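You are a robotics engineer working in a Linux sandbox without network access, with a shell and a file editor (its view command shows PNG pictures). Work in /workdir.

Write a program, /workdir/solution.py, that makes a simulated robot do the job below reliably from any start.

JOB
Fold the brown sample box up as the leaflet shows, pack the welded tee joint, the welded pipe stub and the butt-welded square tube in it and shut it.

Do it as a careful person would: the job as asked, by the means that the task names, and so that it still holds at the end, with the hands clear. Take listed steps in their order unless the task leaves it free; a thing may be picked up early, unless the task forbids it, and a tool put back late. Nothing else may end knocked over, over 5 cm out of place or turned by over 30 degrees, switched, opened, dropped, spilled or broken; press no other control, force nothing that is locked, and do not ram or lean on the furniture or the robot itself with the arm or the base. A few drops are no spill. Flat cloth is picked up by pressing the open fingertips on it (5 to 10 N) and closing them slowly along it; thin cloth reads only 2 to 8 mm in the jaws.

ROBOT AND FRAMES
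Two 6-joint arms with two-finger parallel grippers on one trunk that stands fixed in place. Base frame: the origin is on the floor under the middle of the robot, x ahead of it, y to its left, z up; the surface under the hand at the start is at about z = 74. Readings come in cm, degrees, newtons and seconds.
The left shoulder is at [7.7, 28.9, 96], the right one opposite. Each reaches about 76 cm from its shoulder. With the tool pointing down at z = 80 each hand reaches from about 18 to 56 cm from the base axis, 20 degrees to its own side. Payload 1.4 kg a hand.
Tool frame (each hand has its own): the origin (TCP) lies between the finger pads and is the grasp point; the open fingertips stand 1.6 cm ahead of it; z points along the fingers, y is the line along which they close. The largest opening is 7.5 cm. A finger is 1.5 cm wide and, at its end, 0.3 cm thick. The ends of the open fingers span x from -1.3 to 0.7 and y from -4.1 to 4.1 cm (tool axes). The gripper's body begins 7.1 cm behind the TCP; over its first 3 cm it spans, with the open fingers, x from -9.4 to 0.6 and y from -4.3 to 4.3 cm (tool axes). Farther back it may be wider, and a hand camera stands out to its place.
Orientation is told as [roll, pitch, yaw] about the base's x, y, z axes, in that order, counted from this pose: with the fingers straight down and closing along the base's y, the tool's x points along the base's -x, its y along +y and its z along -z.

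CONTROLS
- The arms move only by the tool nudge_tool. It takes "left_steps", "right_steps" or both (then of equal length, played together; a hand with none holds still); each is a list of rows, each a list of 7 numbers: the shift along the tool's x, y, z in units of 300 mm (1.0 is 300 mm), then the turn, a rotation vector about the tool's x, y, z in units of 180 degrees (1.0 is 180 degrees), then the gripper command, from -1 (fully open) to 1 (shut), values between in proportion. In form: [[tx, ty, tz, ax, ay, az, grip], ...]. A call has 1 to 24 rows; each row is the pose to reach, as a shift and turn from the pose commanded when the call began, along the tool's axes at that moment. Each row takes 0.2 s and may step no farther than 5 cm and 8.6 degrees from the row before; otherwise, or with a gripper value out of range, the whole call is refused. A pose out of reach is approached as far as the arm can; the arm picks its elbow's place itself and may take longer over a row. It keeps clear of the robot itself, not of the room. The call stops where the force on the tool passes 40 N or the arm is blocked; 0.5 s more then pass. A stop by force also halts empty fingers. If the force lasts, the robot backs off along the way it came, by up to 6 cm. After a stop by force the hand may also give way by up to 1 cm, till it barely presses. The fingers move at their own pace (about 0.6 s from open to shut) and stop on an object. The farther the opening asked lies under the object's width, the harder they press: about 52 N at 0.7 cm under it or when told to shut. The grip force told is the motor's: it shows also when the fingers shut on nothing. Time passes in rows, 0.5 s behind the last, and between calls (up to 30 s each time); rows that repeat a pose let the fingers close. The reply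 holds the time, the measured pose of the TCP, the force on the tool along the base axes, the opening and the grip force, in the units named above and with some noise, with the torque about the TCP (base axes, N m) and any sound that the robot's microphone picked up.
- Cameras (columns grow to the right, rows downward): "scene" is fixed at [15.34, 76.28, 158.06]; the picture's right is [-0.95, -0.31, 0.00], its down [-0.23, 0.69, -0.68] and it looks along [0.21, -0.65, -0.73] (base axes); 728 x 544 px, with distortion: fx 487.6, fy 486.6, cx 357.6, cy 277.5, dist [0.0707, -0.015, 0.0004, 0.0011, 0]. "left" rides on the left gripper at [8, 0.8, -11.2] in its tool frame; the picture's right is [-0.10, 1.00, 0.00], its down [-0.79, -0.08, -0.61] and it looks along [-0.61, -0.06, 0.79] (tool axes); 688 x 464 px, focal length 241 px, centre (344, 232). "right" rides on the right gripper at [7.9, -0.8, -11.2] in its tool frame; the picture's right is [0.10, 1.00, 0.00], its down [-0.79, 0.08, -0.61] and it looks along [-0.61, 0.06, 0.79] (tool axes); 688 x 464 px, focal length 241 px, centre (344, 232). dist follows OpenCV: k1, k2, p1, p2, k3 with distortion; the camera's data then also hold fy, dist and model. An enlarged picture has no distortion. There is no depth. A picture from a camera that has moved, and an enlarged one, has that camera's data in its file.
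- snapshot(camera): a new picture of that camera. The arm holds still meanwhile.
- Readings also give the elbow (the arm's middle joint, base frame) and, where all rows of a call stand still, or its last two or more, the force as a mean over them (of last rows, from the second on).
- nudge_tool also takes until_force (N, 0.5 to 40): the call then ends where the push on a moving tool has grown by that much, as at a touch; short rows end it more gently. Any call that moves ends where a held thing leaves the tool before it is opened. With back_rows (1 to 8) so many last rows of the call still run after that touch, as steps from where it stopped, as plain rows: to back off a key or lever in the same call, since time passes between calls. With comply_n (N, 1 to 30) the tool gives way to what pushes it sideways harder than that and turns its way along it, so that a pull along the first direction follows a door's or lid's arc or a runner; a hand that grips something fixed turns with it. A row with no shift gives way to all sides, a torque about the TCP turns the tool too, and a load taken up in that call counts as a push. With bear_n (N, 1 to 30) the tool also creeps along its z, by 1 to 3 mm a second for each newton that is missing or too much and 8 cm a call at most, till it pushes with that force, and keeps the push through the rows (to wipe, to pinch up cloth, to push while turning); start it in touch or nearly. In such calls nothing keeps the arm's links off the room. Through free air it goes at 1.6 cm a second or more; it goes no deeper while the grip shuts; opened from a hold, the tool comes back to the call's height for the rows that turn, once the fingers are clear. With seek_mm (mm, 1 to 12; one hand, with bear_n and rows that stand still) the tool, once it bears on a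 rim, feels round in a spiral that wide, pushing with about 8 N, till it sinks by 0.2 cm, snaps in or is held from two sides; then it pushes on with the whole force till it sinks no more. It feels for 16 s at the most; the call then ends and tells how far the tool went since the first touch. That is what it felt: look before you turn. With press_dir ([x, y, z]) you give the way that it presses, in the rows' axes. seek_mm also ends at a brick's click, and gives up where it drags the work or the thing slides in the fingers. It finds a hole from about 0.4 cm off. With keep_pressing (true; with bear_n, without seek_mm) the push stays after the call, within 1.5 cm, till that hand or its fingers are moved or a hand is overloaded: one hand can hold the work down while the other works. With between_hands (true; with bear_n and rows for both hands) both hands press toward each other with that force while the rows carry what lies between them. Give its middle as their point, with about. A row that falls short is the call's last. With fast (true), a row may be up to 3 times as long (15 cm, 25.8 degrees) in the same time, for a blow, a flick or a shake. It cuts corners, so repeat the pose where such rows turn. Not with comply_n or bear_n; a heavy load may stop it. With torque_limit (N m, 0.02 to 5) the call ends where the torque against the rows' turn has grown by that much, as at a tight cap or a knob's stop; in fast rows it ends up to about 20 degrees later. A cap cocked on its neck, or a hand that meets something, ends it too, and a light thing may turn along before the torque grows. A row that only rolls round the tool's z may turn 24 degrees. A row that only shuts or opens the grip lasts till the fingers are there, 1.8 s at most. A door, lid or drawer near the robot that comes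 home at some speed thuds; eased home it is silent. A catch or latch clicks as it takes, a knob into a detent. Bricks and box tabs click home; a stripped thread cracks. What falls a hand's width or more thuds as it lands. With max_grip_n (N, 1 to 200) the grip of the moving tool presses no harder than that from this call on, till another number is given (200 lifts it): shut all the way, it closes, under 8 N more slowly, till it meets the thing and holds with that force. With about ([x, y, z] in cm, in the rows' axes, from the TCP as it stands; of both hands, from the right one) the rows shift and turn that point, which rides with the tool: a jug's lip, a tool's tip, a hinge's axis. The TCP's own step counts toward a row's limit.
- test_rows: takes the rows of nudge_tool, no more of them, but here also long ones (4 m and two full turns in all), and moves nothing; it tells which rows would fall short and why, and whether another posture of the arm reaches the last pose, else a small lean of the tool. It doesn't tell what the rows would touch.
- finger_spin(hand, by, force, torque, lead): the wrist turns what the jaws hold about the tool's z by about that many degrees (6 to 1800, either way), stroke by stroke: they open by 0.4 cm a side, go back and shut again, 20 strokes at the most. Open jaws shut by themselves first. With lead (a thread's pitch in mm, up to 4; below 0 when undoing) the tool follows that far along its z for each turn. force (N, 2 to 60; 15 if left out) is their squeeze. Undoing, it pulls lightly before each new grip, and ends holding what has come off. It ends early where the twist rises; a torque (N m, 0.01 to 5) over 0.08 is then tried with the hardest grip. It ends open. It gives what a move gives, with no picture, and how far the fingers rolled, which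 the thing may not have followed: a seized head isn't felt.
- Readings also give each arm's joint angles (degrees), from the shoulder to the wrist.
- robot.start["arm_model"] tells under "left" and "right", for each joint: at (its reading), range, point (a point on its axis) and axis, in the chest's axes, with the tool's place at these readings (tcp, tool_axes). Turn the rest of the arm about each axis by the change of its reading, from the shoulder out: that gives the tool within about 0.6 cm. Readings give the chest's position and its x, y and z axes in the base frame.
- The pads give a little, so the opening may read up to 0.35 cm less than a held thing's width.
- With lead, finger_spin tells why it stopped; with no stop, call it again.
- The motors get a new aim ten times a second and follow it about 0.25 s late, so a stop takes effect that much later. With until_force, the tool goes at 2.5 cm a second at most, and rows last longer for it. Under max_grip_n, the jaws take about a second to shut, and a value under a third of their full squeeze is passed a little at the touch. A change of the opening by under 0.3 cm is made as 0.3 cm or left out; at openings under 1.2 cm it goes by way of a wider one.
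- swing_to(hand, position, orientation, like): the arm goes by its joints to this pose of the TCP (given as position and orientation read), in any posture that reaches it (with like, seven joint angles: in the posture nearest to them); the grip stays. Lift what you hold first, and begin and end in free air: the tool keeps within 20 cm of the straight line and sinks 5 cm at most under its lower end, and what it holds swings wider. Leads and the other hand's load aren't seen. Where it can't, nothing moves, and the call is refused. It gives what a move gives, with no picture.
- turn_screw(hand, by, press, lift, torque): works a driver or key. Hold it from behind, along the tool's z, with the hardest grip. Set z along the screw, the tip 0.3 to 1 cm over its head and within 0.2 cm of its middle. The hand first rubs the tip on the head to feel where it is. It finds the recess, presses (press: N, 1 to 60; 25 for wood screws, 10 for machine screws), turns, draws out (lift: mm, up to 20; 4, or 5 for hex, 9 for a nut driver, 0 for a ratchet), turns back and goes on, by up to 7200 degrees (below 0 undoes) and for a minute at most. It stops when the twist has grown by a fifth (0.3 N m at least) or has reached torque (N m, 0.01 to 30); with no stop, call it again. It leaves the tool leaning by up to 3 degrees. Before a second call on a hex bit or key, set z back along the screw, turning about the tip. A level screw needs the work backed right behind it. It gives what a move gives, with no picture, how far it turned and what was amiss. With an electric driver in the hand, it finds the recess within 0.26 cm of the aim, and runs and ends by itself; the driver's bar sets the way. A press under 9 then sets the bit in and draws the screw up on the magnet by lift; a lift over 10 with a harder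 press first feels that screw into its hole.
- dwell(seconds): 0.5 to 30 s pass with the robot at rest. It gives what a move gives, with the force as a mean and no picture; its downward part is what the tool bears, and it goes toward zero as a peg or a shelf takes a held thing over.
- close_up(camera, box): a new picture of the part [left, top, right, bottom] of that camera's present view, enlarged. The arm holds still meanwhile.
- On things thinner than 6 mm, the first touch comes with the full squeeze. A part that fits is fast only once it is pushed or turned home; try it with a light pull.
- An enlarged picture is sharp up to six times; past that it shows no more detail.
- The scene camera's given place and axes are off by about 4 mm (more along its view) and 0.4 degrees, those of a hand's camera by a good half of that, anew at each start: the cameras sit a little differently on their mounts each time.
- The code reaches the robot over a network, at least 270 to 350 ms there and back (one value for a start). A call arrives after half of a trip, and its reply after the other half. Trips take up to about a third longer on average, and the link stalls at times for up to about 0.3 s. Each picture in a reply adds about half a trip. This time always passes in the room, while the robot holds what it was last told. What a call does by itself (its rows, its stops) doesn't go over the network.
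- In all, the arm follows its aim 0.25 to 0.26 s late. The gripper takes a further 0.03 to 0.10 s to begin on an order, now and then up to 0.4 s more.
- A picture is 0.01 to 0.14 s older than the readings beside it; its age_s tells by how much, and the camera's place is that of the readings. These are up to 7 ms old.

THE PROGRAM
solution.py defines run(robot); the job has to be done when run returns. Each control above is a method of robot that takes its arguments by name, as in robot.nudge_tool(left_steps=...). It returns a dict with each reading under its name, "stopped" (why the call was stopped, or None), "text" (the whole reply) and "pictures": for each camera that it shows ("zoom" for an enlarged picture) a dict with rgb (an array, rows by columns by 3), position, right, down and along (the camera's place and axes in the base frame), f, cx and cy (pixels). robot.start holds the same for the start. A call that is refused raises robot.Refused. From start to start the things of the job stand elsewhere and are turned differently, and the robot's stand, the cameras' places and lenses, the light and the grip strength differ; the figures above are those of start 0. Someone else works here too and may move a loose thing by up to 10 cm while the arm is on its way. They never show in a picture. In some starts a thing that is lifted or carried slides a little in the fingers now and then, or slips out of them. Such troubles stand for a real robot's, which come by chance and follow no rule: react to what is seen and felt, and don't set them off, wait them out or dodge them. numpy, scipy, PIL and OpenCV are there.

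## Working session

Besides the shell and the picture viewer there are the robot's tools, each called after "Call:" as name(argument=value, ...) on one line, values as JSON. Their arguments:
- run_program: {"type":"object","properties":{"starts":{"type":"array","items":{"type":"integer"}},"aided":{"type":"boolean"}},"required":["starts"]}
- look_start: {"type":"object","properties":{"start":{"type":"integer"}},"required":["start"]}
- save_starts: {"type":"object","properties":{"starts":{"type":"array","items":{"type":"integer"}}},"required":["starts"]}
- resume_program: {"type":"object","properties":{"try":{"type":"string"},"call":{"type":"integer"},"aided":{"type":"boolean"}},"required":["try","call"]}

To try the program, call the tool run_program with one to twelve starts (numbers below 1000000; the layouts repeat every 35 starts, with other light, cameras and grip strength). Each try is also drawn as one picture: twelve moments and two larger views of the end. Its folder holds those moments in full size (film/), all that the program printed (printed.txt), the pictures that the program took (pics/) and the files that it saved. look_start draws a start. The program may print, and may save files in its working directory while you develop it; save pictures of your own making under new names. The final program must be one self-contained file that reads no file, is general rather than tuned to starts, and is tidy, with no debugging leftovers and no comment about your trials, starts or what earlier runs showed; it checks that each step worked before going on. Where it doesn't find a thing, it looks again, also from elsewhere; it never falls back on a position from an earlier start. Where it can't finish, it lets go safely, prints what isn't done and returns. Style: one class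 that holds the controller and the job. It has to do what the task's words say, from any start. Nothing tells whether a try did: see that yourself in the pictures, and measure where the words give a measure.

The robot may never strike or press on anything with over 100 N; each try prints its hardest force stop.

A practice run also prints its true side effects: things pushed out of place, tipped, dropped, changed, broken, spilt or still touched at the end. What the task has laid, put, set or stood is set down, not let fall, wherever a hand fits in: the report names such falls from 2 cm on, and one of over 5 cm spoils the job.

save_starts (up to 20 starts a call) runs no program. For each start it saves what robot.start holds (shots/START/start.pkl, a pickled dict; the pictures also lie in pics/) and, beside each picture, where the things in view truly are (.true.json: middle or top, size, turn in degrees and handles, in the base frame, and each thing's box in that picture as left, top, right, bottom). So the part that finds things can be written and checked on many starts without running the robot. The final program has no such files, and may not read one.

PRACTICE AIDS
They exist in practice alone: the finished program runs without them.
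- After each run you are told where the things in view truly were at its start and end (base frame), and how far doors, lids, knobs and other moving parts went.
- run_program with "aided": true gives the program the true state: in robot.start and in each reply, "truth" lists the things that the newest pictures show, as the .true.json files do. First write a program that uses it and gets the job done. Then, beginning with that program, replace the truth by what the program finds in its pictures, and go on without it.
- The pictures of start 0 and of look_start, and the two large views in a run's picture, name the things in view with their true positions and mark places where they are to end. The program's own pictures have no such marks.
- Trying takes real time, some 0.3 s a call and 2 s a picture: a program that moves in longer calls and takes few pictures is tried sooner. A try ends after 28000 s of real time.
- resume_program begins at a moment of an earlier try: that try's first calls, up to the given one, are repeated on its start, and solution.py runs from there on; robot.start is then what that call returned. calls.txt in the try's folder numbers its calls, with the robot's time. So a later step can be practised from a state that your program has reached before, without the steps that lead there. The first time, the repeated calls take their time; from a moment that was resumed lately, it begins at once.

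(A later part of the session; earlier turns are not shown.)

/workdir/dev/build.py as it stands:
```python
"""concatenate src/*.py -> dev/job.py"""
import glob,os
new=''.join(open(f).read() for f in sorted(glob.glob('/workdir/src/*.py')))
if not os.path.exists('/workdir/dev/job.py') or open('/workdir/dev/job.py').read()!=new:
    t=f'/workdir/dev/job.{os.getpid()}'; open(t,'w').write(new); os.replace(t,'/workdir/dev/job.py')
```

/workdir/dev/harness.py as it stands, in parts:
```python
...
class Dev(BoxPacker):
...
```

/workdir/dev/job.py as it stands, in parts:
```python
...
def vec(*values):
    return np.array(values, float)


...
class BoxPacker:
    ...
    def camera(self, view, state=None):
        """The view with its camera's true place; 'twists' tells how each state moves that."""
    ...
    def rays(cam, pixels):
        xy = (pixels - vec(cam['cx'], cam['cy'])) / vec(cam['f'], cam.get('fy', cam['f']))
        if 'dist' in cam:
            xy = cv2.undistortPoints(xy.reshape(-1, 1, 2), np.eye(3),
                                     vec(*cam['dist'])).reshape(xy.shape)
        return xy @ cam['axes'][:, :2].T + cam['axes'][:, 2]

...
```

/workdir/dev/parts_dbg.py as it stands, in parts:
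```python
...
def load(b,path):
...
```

View /tmp/a.png

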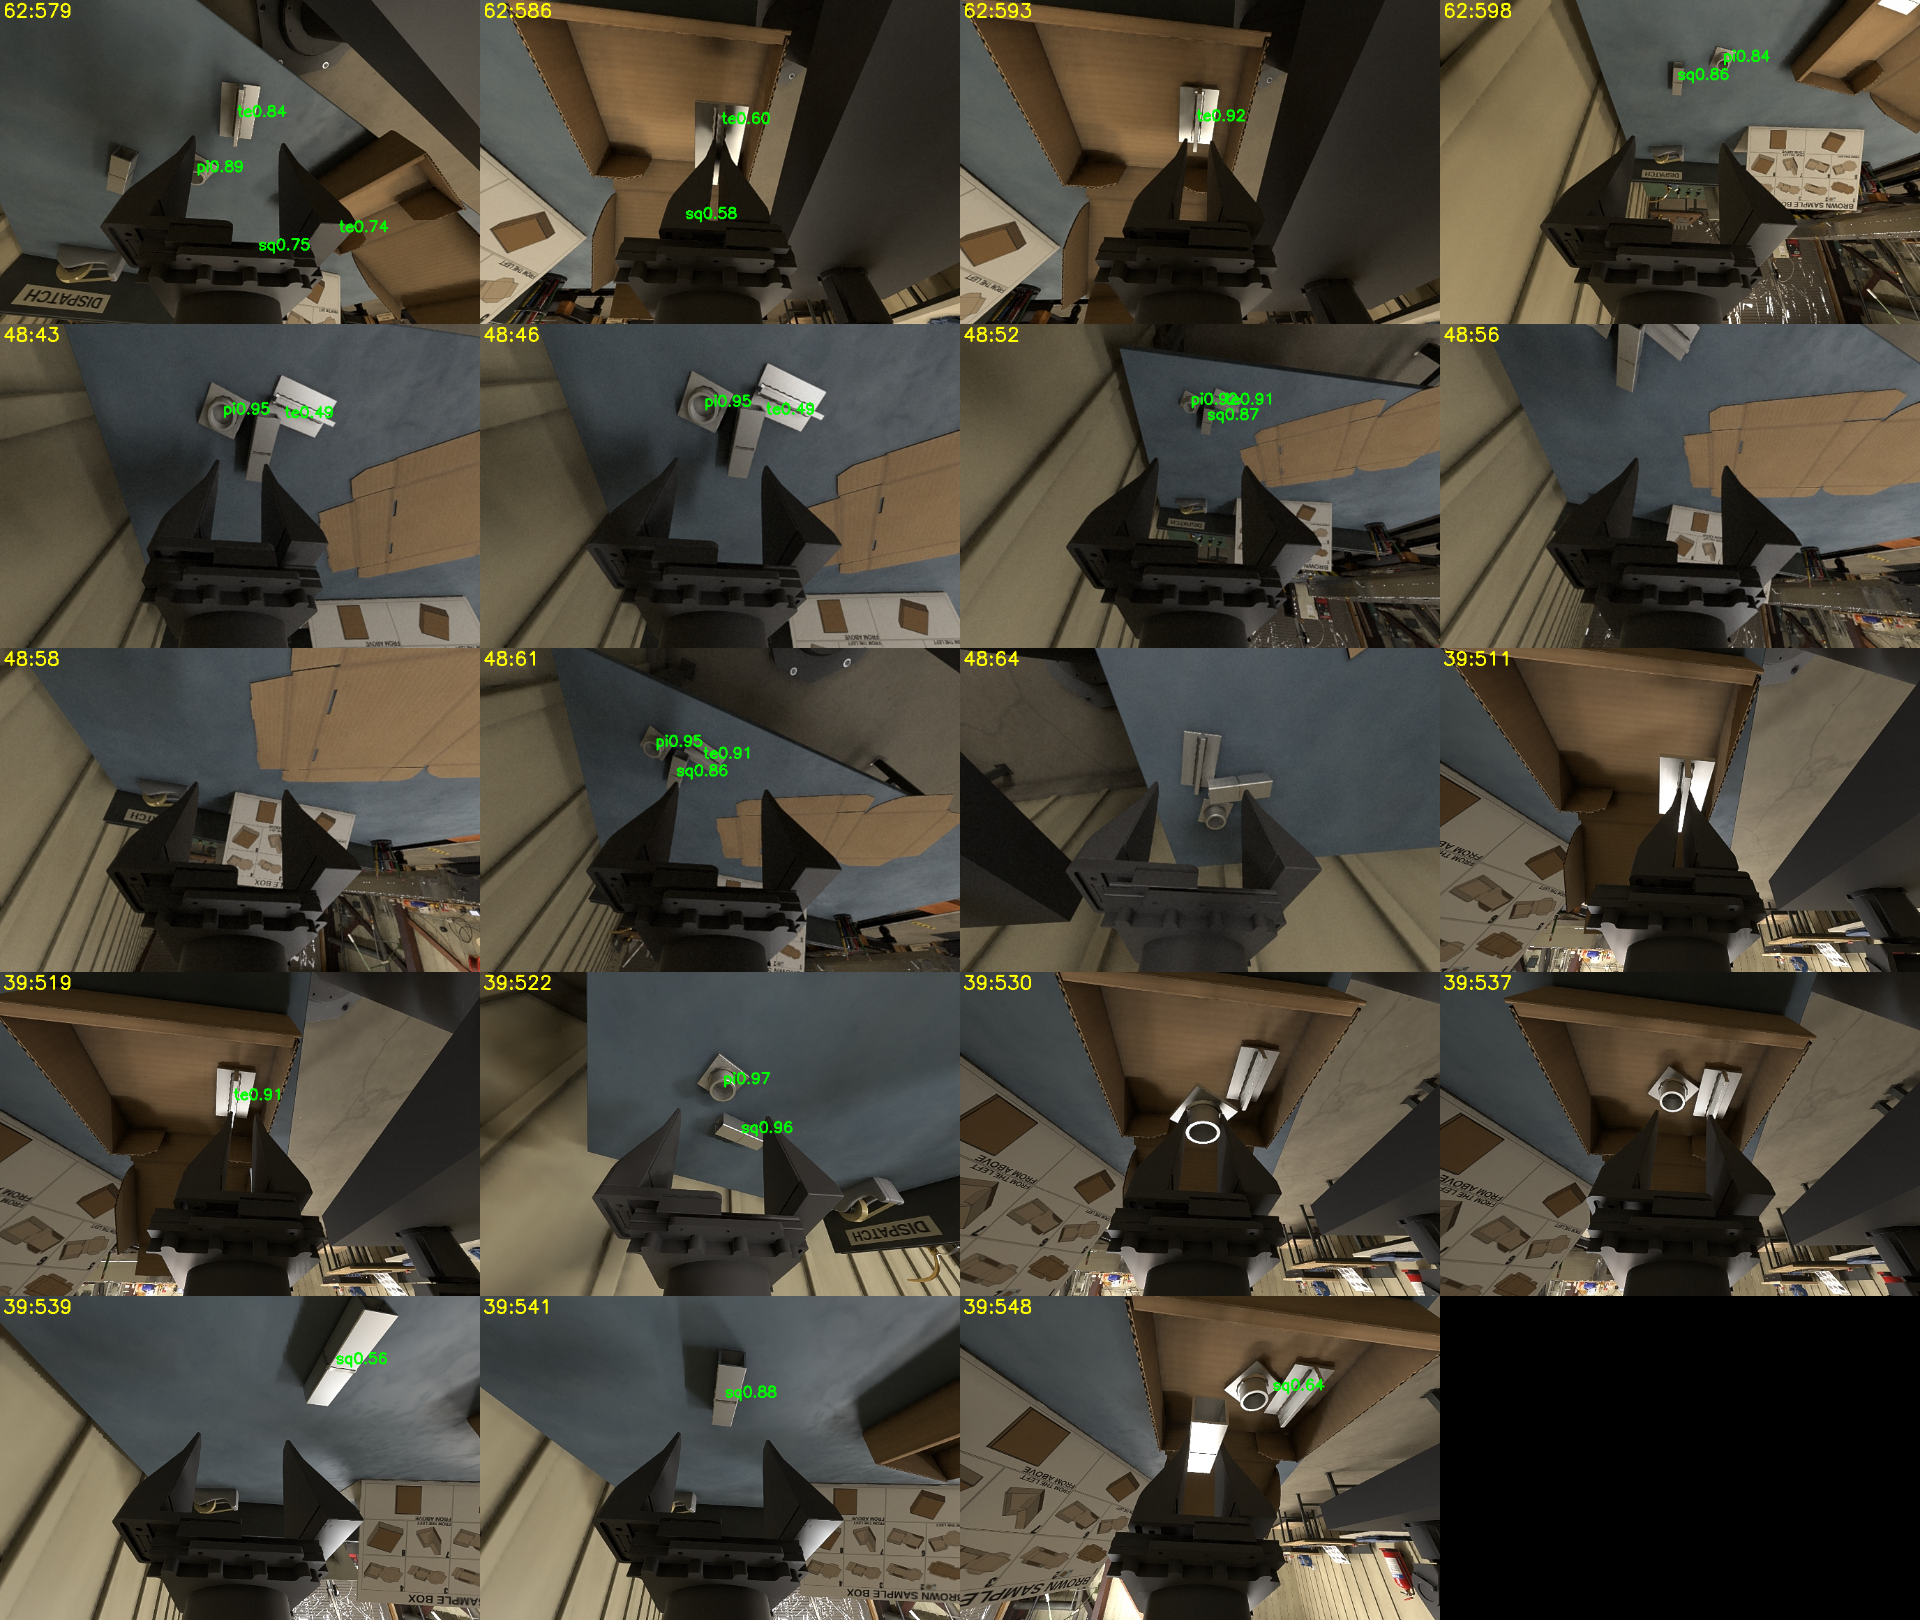

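```bash
cd /workdir
short(){ sed -E 's/ FW=[0-9]+ WT=[0-9]+ IW=[0-9]+//; s/ (LS|RS|LFE|RFE|LBE|RBE|LLW|RLW)=[0-9]+//g'; }; for s in 67 39 48; do awk '/MARK fold up the lid flap/{f=1} /raise the back wall (call|no)/{f=0} f' runs/092_start$s/printed.txt | short | cut -c1-120; done
cat > /tmp/e.py <<'E'
import sys,pickle,glob; sys.path.insert(0,'/workdir/dev')
from harness import *
import parts_dbg
V,d=pickle.load(open('/workdir/runs/092_start62/view_524.pkl','rb')); b=Dev.__new__(Dev); b.__dict__.update(d)
v=parts_dbg.load(b,'/workdir/runs/092_start62/pics/579_right.png'); cam=b.camera(v); p,R=cam['tool']
im=v['rgb'][...,::-1].copy(); im=(im*np.where(v['clear'][...,None]>0,1.6,[1.6,1.6,3.5])).clip(0,255).astype(np.uint8); cv2.imwrite('/tmp/a.png',im)
for px in ((143,294),(148,318),(165,372),(509,332),(500,356),(470,392),(185,410),(455,425)):
    r=b.rays(cam,vec(*px))@R; e=(cam['eye']-p)@R; print(px,e+r*(.6-e[0])/r[0])
E
python3 /tmp/e.py
```

```text
MARK fold up the lid flap call 345 t 873.5
[345] choose  1.91 [  36.   16. -166.]
[350] pinched w0.21 g51 F[-2  0  0] T: LF=71 |43.7,28.6,167
[355] slid  T: LF=71 |35.9,16.3,-166
[355] choose  7.39 [  36.6    16.16 -165.5 ]
[355] chose  right ('right lid wing', 1, 38, 55) (1, 20, 28) 7.39
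[363] held w0.00 g37 F[ 2  1 16] T: LF=71 |35.9,16.3,-166
[369] pinched w0.21 g50 F[ 1 -1 -1] T: LF=71 |35.9,16.3,-166
[370] up w0.21 g51 F[ 4  4 -1] T: BW=48 L=8 LF=71 |35.9,16.3,-166
[377] look [101, 51] [ 0.5 -0.2  0.5] WT+7 IW-6 BW+4 L-5 LLW-3 RFE+6 RLW+12 BAD
[377] lifted  T: BW=18 LF=71 |35.9,16.3,-166
[377] choose  7.8 [  36.05   16.52 -166.  ]
[377] chose  right (0, 1, 22) (1, 0, 28) 7.8
[385] held w0.00 g40 F[ 1  0 12] T: BW=18 LF=71 |35.9,16.3,-166
raise the back wall: the right hand cannot reach [38. 11. 92.]
[391] choose  7.49 [  35.85   16.94 -165.69]
[391] chose  right (0, 1, 22) (1, 0, 28) 7.49
[397] held w0.00 g39 F[ 0 -1 16] T: BW=17 L=-2 LF=71 |35.5,16.9,-166
raise the back wall: the right hand cannot reach [37. 11. 92.]
[403] choose  7.4 [  35.28   17.76 -165.58]
[403] chose  right (3, 1, 22) (1, -10, 28) 7.4
[409] held w0.00 g37 F[ 1 -4 12] T: BW=17 L=-2 LF=71 |35.0,17.7,-166
raise the back wall: the right hand cannot reach [33. 14. 91.]
MARK fold up the lid flap call 398 t 1010.7
[398] choose  4.39 [ 39.   7. -14.]
[403] pinched w0.21 g58 F[ 1 -2  0] T: LF=69 |37.0,6.6,-6 tilt 2 z74.4
[408] slid  T: LF=69 |38.9,7.1,-14
[408] choose  7.56 [ 38.42   6.93 -13.72]
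[408] chose  left ('left lid wing', -1, -20, 55) (-1, 20, 28) 7.56
[416] held w0.00 g44 F[ 3  2 10] T: LF=69 |38.9,7.1,-14
[421] pinched w0.21 g58 F[ 1  1 -1] T: LF=69 |38.9,7.1,-14
[422] up w0.21 g58 F[ 1  1 -5] T: BW=54 LF=69 |38.8,7.1,-13
[429] lifted  T: BW=21 L=-2 LF=69 |38.8,7.1,-13
[429] choose  7.9 [ 38.39   7.03 -13.37]
[429] chose  left (0, -1, 22) (-1, 0, 28) 7.9
[437] held w0.00 g44 F[ 2  0 13] T: BW=21 L=-2 LF=69 |38.8,7.1,-13
[441] lid w7.50 g0 F[0 0 1] T: BW=21 L=-2 LF=69 |38.8,7.1,-13
[442] lid w7.50 g0 F[1 3 0] T: BW=23 LF=69 |38.8,7.1,-13
[444] lid w7.50 g0 F[-5  5 -2] T: BW=84 L=9 LF=60 |38.8,7.1,-13
[445] upright w7.50 g0 F[-2  1  0] T: BW=84 L=9 LF=60 |38.8,7.1,-13
[446] lid w7.50 g0 F[-2 -1  0] T: BW=51 L=2 LF=60 |38.8,7.1,-13
[447] lid w7.50 g0 F[-3  0  0] T: BW=37 LF=60 |38.8,7.1,-13
[448] lid w7.50 g0 F[5 0 2] T: BW=37 LF=60 |38.8,7.1,-13
[451] raised  T: BW=37 LF=60 |38.8,7.1,-13
MARK fold up the lid flap call 499 t 1231.3
[499] choose  6.96 [ 36.04   3.79 -21.75]
[499] chose  left ('left lid wing', -1, -20, 55) (1, -10, 28) 6.96
[507] held w0.00 g36 F[ 0  1 12] T: LF=72 |36.2,3.6,-21
[512] pinched w0.22 g50 F[ 1 -1 -1] T: LF=72 |36.2,3.5,-22
[513] up w0.22 g50 F[ 0  2 -3] T: BW=51 L=5 LF=72 |36.2,3.5,-22
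[520] look [91, 112] [0.1 0.  0.3] LLW+13 BAD
[520] lifted  T: BW=19 LF=72 |36.2,3.5,-22
[520] choose  7.9 [ 36.03   3.66 -22.  ]
[520] chose  left (0, -1, 22) (-1, -10, 28) 7.9
[529] held w0.00 g38 F[ 0  1 13] T: BW=19 LF=72 |36.2,3.5,-22
[533] lid w7.51 g0 F[0 1 1] T: BW=19 LF=72 |36.2,3.5,-22
[534] lid w7.51 g0 F[4 3 0] T: BW=20 LF=72 |36.2,3.5,-22
[536] lid w7.51 g0 F[2 0 0] T: BW=83 L=10 LF=62 |36.2,3.5,-22
[537] upright w7.51 g0 F[0 0 0] T: BW=83 L=9 LF=62 |36.2,3.5,-22
[538] lid w7.51 g0 F[ 0 -1  1] T: BW=51 L=2 LF=62 |36.2,3.5,-22
[539] lid w7.51 g0 F[-3  0  0] T: BW=36 LF=62 |36.2,3.5,-22
[540] lid w7.51 g0 F[-2  0 -2] T: BW=36 LF=62 |36.2,3.5,-22
[543] look [66, 140] [ 0.2 -0.   0.5] BW-3 L+4 LF+10 BAD
[543] raised  T: BW=36 LF=62 |36.2,3.5,-22
(143, 294) [ 0.6  -6.79 -5.93]
(148, 318) [ 0.6  -6.09 -6.79]
(165, 372) [ 0.6  -4.73 -8.31]
(509, 332) [ 0.6   5.87 -6.57]
(500, 356) [ 0.6   5.08 -7.43]
(470, 392) [ 0.6   3.63 -8.49]
(185, 410) [ 0.6  -3.8  -9.13]
(455, 425) [ 0.6   2.91 -9.25]
```

View /tmp/a.png

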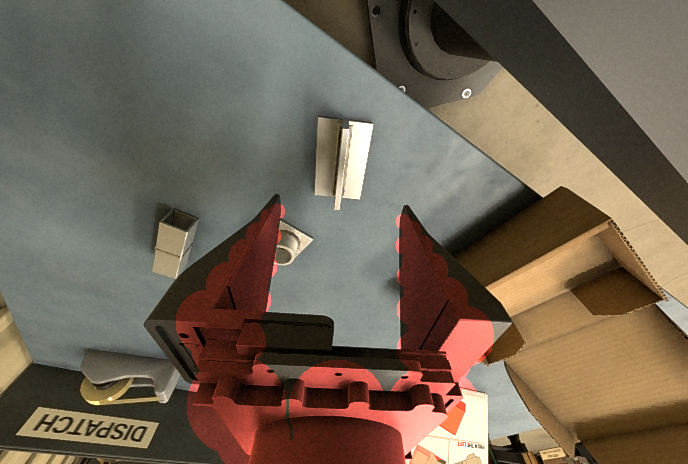

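```bash
cd /workdir; ls; wc -l src/*.py dev/*.py; nproc; free -g
```

```text
dev
pics
runs
shots
solution.py
src
src_old9
start0
summ.py
   186 src/a_head.py
   239 src/b_arm.py
   328 src/c_see.py
   147 src/d_find.py
    81 src/d_room.py
   179 src/e_fold.py
   126 src/f_plan.py
   217 src/g_steps.py
   114 src/h_lid.py
   155 src/i_pack.py
    98 src/j_job.py
    20 dev/balls.py
     5 dev/build.py
    13 dev/cam.py
     4 dev/dry.py
    17 dev/dryall.py
    31 dev/geom.py
    11 dev/gview.py
   138 dev/harness.py
  1870 dev/job.py
    29 dev/kin.py
   195 dev/lib.py
    12 dev/mont.py
    10 dev/ov.py
    14 dev/parts_all.py
    24 dev/parts_dbg.py
    21 dev/parts_test.py
    87 dev/prim.py
    12 dev/replay.py
   141 dev/see.py
    11 dev/timing.py
    11 dev/top.py
  4546 total
2
               total        used        free      shared  buff/cache   available
Mem:               3           0           3           0           0           3
Swap:              0           0           0
```

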